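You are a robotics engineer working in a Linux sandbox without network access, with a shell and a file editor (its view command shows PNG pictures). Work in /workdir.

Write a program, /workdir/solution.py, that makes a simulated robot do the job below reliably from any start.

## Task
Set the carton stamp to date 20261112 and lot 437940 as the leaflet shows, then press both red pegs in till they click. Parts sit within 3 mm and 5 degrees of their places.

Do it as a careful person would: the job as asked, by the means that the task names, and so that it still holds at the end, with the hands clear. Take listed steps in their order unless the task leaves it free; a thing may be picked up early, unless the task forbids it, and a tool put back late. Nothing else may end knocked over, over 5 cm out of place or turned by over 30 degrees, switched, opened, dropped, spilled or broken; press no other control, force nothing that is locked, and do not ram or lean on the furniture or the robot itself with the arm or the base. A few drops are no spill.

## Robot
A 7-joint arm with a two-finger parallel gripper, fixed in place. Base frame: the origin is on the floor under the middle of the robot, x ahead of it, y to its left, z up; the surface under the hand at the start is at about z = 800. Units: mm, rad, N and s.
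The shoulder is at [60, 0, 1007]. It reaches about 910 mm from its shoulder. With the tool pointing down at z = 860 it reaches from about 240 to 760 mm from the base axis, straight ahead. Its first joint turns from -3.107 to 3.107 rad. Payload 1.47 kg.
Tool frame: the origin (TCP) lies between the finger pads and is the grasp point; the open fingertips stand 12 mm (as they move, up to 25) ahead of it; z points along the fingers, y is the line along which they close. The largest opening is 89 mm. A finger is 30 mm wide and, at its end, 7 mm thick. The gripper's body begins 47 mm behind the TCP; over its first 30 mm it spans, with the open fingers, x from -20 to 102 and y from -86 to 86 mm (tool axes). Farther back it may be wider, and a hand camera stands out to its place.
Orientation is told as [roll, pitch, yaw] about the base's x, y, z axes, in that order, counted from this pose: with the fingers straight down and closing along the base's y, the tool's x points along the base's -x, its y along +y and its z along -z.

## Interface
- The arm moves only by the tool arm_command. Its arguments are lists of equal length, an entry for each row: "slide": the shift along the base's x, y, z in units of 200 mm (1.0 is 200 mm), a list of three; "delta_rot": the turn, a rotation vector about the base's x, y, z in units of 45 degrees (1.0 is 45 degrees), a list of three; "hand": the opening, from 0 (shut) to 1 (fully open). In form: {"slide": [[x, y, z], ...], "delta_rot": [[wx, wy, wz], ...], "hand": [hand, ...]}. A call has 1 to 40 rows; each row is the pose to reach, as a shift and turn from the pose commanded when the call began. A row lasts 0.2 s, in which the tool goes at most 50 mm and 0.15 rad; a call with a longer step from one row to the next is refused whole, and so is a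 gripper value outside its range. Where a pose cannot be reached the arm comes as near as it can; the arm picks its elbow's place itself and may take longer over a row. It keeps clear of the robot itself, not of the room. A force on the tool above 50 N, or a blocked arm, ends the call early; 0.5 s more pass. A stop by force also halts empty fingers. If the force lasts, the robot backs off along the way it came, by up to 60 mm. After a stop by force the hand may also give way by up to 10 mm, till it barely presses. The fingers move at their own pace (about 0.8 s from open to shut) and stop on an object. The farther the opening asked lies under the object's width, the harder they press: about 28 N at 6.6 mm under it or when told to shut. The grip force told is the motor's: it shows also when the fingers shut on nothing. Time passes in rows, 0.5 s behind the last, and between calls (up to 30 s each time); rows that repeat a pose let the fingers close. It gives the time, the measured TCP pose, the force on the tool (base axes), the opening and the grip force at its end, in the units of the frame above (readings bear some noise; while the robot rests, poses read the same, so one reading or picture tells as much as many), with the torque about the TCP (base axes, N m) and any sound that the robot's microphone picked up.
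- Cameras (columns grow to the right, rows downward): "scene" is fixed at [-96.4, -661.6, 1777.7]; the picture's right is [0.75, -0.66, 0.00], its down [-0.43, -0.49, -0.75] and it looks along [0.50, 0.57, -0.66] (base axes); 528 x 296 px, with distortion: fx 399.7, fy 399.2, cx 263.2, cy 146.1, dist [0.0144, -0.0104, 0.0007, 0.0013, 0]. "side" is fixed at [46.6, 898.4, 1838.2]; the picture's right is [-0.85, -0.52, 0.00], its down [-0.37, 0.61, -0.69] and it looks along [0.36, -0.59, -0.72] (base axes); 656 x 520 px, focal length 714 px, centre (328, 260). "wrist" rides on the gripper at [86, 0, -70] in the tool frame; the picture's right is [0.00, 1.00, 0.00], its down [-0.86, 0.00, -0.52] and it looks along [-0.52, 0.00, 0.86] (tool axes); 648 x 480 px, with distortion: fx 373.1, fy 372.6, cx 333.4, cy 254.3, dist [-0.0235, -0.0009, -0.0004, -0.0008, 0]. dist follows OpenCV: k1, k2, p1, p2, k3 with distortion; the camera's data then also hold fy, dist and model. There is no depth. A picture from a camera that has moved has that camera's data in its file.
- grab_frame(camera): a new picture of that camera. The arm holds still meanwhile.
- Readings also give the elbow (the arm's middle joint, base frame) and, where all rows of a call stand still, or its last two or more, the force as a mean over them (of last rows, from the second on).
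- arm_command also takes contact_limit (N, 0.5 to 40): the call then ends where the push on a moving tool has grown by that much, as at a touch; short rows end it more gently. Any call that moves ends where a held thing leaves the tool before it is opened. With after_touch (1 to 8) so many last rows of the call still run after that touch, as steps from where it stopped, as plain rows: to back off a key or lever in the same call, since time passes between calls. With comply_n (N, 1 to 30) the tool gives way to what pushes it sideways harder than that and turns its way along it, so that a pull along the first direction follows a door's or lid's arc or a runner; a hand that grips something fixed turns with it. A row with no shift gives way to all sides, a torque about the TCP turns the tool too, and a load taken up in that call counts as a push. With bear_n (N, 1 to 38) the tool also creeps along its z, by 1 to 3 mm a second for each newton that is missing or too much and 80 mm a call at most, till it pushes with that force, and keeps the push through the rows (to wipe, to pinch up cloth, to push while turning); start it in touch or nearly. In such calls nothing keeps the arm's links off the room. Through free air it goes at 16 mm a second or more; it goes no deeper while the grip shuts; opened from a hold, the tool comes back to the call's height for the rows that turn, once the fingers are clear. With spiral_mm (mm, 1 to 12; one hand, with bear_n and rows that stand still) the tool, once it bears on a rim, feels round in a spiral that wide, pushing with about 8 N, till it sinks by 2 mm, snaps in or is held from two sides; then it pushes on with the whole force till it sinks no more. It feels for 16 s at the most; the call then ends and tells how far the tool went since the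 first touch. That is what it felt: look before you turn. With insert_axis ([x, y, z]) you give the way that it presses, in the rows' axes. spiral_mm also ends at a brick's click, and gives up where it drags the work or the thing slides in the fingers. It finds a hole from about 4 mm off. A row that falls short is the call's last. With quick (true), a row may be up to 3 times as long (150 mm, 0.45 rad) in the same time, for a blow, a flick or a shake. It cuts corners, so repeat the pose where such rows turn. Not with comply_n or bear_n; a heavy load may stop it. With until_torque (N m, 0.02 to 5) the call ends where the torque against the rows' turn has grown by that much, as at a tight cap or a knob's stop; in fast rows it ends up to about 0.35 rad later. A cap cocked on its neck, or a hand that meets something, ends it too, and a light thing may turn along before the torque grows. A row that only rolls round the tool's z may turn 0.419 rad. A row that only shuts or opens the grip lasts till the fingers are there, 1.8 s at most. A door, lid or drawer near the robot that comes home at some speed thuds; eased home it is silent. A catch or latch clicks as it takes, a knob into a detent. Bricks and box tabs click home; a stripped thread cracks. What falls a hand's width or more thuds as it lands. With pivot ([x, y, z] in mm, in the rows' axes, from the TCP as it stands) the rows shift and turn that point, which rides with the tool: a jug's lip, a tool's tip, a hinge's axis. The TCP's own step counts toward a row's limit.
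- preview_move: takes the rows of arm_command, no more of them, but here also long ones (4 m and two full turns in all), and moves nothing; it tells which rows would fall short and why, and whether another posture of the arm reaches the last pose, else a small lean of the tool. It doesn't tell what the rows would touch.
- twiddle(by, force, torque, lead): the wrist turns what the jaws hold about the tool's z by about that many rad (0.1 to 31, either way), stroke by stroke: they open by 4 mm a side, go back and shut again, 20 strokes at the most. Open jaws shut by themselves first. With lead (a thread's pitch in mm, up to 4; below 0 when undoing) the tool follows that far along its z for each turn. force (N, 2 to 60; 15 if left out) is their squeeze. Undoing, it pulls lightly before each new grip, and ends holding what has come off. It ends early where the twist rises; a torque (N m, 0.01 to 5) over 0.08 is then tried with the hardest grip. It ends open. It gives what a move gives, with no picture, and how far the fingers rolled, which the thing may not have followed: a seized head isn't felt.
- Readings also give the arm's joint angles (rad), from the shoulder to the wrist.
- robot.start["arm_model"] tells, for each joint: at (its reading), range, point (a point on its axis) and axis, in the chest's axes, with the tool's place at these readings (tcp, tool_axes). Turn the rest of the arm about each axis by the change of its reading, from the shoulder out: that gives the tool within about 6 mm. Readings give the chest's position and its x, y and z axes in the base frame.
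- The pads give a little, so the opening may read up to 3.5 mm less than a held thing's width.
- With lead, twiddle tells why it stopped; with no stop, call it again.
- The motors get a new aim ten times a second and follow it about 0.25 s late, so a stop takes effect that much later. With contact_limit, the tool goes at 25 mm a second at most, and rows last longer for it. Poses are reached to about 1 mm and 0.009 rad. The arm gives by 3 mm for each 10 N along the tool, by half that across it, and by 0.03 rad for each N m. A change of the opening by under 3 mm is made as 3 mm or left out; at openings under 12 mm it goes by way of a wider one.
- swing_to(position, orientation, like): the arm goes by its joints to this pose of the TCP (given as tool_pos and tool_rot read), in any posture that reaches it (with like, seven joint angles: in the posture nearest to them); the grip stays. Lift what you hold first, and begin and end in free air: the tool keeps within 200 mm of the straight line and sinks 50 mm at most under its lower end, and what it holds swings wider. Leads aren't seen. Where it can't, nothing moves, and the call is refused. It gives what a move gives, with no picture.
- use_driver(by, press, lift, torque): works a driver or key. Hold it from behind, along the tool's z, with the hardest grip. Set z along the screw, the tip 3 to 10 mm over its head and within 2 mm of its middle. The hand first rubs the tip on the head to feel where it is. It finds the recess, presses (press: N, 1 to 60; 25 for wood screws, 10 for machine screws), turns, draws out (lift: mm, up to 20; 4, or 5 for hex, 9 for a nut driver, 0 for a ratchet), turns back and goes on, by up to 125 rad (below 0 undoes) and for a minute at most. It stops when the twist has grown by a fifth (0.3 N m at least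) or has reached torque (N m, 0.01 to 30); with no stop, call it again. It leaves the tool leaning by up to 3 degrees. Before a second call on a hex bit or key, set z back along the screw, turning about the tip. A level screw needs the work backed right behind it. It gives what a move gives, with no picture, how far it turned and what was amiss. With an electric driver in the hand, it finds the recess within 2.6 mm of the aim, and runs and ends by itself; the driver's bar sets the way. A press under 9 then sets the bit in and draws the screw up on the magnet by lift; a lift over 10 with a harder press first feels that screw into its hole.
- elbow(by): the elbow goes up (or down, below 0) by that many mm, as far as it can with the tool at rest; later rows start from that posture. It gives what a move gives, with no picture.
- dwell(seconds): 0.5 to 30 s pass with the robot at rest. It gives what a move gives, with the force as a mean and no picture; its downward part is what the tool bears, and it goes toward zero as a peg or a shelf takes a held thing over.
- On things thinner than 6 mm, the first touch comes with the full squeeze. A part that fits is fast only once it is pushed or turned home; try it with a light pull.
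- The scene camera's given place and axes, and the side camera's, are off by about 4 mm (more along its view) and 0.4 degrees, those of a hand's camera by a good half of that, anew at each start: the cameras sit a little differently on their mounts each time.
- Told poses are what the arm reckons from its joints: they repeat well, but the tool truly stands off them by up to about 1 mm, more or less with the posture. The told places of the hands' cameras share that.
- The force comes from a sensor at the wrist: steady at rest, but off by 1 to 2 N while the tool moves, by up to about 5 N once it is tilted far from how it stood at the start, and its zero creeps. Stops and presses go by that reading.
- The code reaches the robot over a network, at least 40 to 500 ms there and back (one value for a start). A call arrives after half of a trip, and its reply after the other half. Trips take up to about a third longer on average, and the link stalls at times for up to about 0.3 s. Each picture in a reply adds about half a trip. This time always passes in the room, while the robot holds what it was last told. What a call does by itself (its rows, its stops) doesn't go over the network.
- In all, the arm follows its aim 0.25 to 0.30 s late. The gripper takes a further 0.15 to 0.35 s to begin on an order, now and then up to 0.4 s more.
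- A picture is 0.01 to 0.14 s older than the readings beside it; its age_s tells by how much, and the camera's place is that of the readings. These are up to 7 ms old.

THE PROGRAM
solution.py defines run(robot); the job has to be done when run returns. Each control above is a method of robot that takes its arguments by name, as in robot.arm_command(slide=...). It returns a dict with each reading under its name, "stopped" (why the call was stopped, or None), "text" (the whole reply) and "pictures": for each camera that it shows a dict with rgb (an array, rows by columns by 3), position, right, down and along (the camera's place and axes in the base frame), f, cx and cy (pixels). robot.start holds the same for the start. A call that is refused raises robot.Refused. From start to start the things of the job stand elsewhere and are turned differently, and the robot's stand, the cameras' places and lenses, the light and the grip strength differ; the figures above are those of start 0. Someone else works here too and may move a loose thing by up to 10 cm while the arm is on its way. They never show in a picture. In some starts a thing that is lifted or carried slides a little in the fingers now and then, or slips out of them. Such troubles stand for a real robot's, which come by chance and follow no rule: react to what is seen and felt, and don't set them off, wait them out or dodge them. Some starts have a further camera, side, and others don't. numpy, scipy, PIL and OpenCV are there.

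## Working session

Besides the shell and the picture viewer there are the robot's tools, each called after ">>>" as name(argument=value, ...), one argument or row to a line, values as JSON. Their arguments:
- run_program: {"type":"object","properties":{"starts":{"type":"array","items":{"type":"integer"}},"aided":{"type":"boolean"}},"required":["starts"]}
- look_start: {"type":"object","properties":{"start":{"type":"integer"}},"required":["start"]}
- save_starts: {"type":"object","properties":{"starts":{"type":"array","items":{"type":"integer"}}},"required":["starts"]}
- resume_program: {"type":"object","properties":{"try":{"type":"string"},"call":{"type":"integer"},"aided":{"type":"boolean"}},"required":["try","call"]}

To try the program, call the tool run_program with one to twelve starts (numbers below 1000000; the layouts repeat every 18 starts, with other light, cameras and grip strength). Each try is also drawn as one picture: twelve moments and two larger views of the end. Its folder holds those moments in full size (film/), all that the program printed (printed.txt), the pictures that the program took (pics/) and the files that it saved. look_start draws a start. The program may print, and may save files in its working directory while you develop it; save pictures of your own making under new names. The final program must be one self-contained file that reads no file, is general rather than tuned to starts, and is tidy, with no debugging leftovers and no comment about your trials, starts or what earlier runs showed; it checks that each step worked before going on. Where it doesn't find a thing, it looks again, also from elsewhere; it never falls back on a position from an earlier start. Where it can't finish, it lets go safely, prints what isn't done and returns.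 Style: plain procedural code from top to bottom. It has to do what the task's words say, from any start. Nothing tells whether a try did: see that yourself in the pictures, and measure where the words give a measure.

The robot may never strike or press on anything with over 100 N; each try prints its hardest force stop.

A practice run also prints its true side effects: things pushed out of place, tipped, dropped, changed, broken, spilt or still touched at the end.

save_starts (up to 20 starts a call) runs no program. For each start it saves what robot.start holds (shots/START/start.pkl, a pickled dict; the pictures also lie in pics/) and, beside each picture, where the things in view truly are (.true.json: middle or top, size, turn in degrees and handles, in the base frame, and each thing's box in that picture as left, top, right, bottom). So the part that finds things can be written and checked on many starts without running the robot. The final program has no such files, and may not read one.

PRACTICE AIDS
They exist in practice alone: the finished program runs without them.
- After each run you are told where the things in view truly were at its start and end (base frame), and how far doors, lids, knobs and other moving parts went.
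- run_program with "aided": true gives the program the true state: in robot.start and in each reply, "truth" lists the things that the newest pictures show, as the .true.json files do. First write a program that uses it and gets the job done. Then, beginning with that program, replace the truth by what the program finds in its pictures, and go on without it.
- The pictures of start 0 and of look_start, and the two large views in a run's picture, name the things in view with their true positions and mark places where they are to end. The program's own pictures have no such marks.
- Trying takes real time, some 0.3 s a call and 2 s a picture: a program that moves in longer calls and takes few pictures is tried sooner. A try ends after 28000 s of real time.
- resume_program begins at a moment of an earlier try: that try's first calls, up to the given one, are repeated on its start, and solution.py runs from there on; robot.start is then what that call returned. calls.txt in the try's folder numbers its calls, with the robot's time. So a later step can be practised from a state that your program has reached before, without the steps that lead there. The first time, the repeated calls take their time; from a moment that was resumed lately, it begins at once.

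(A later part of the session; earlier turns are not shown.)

View /workdir/view/ea.png

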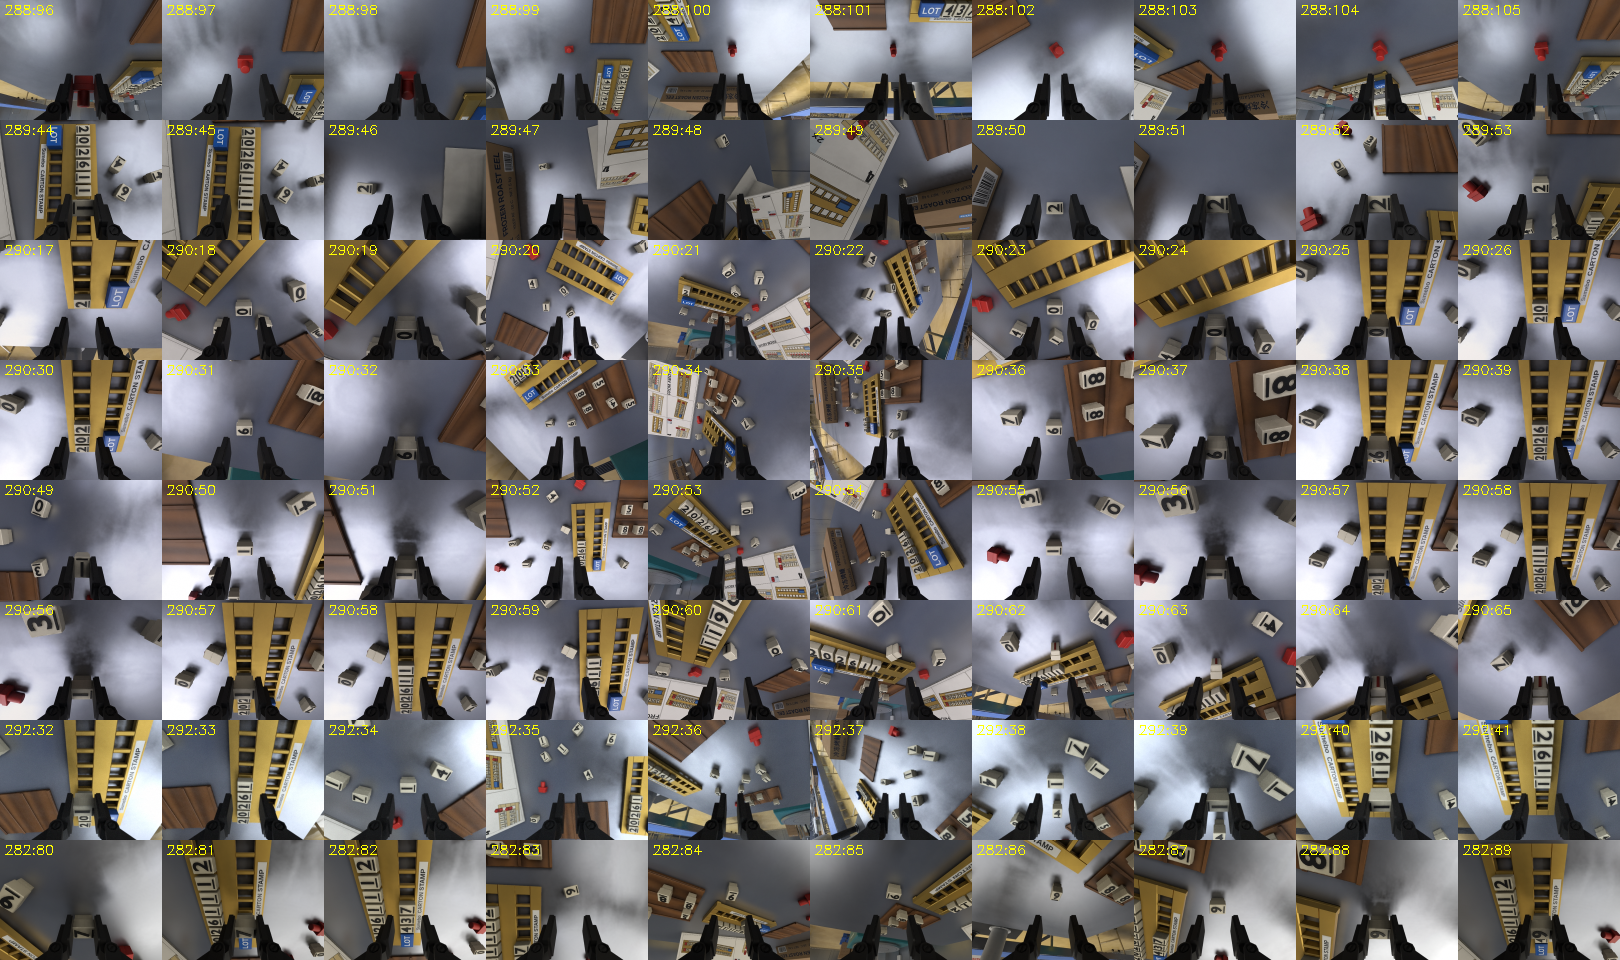

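View /workdir/view/eb.png

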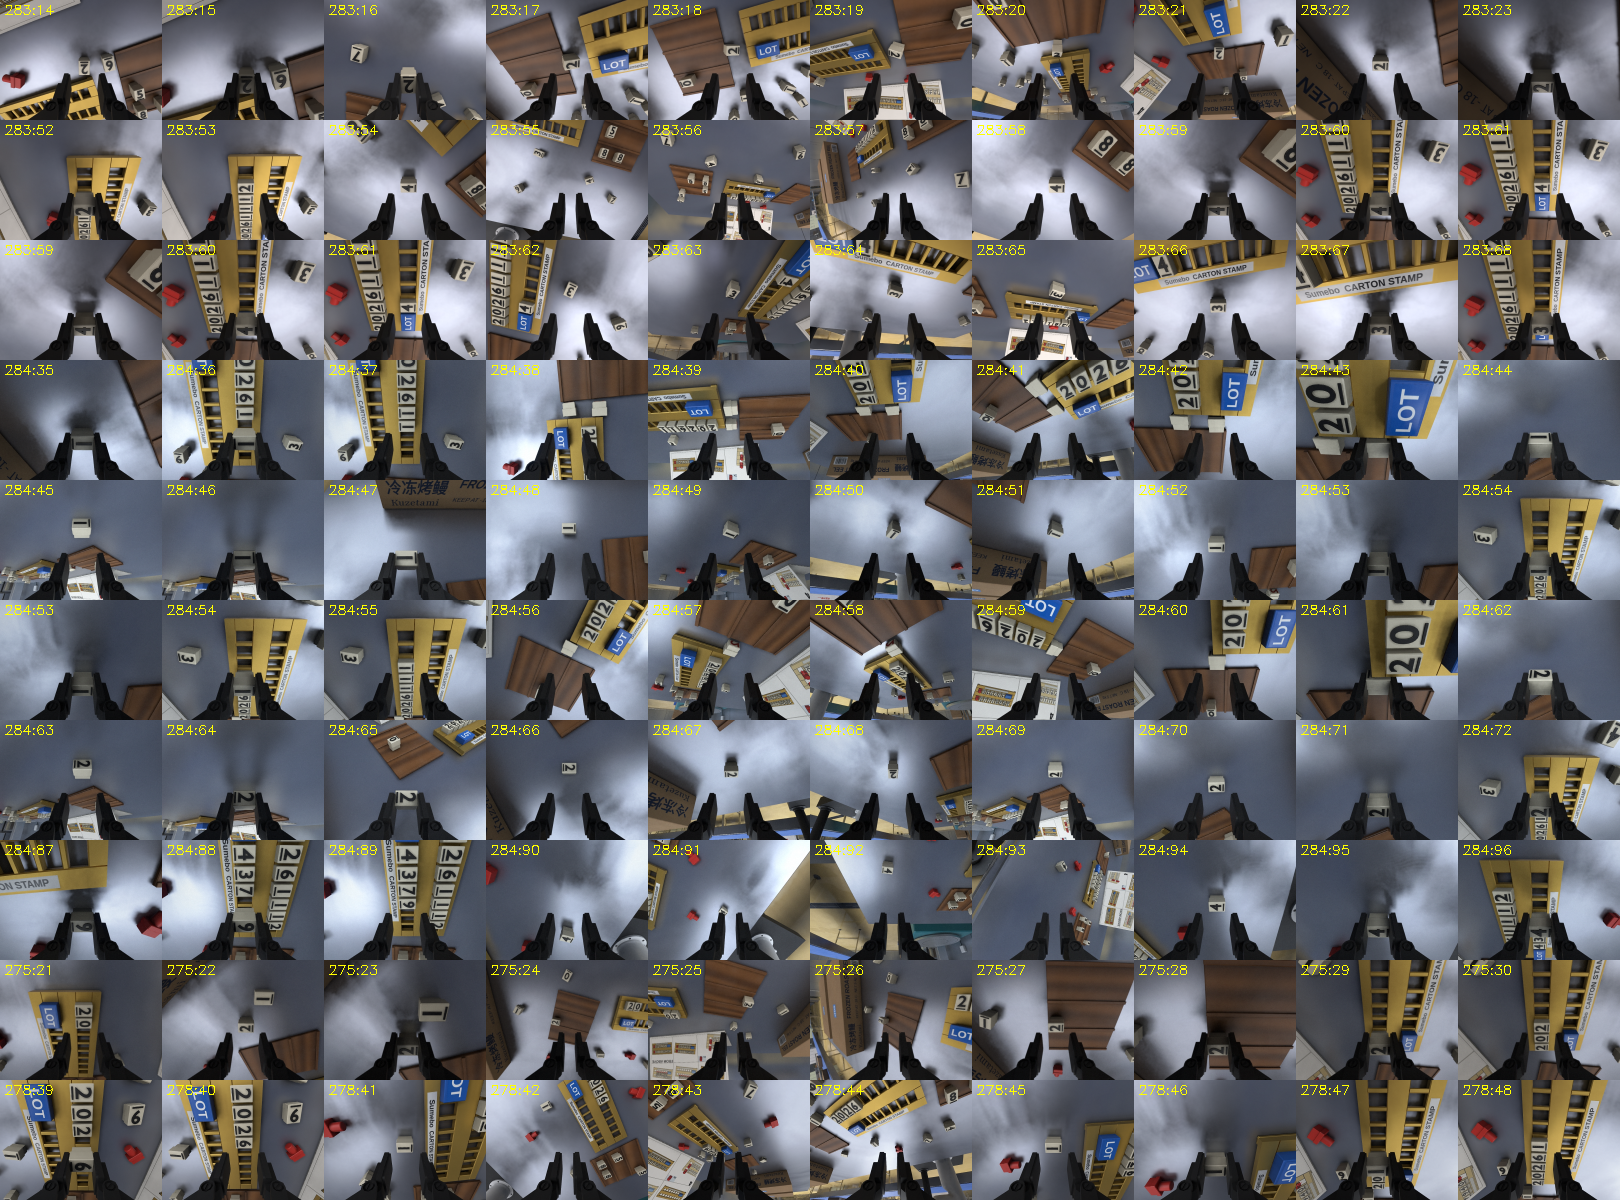

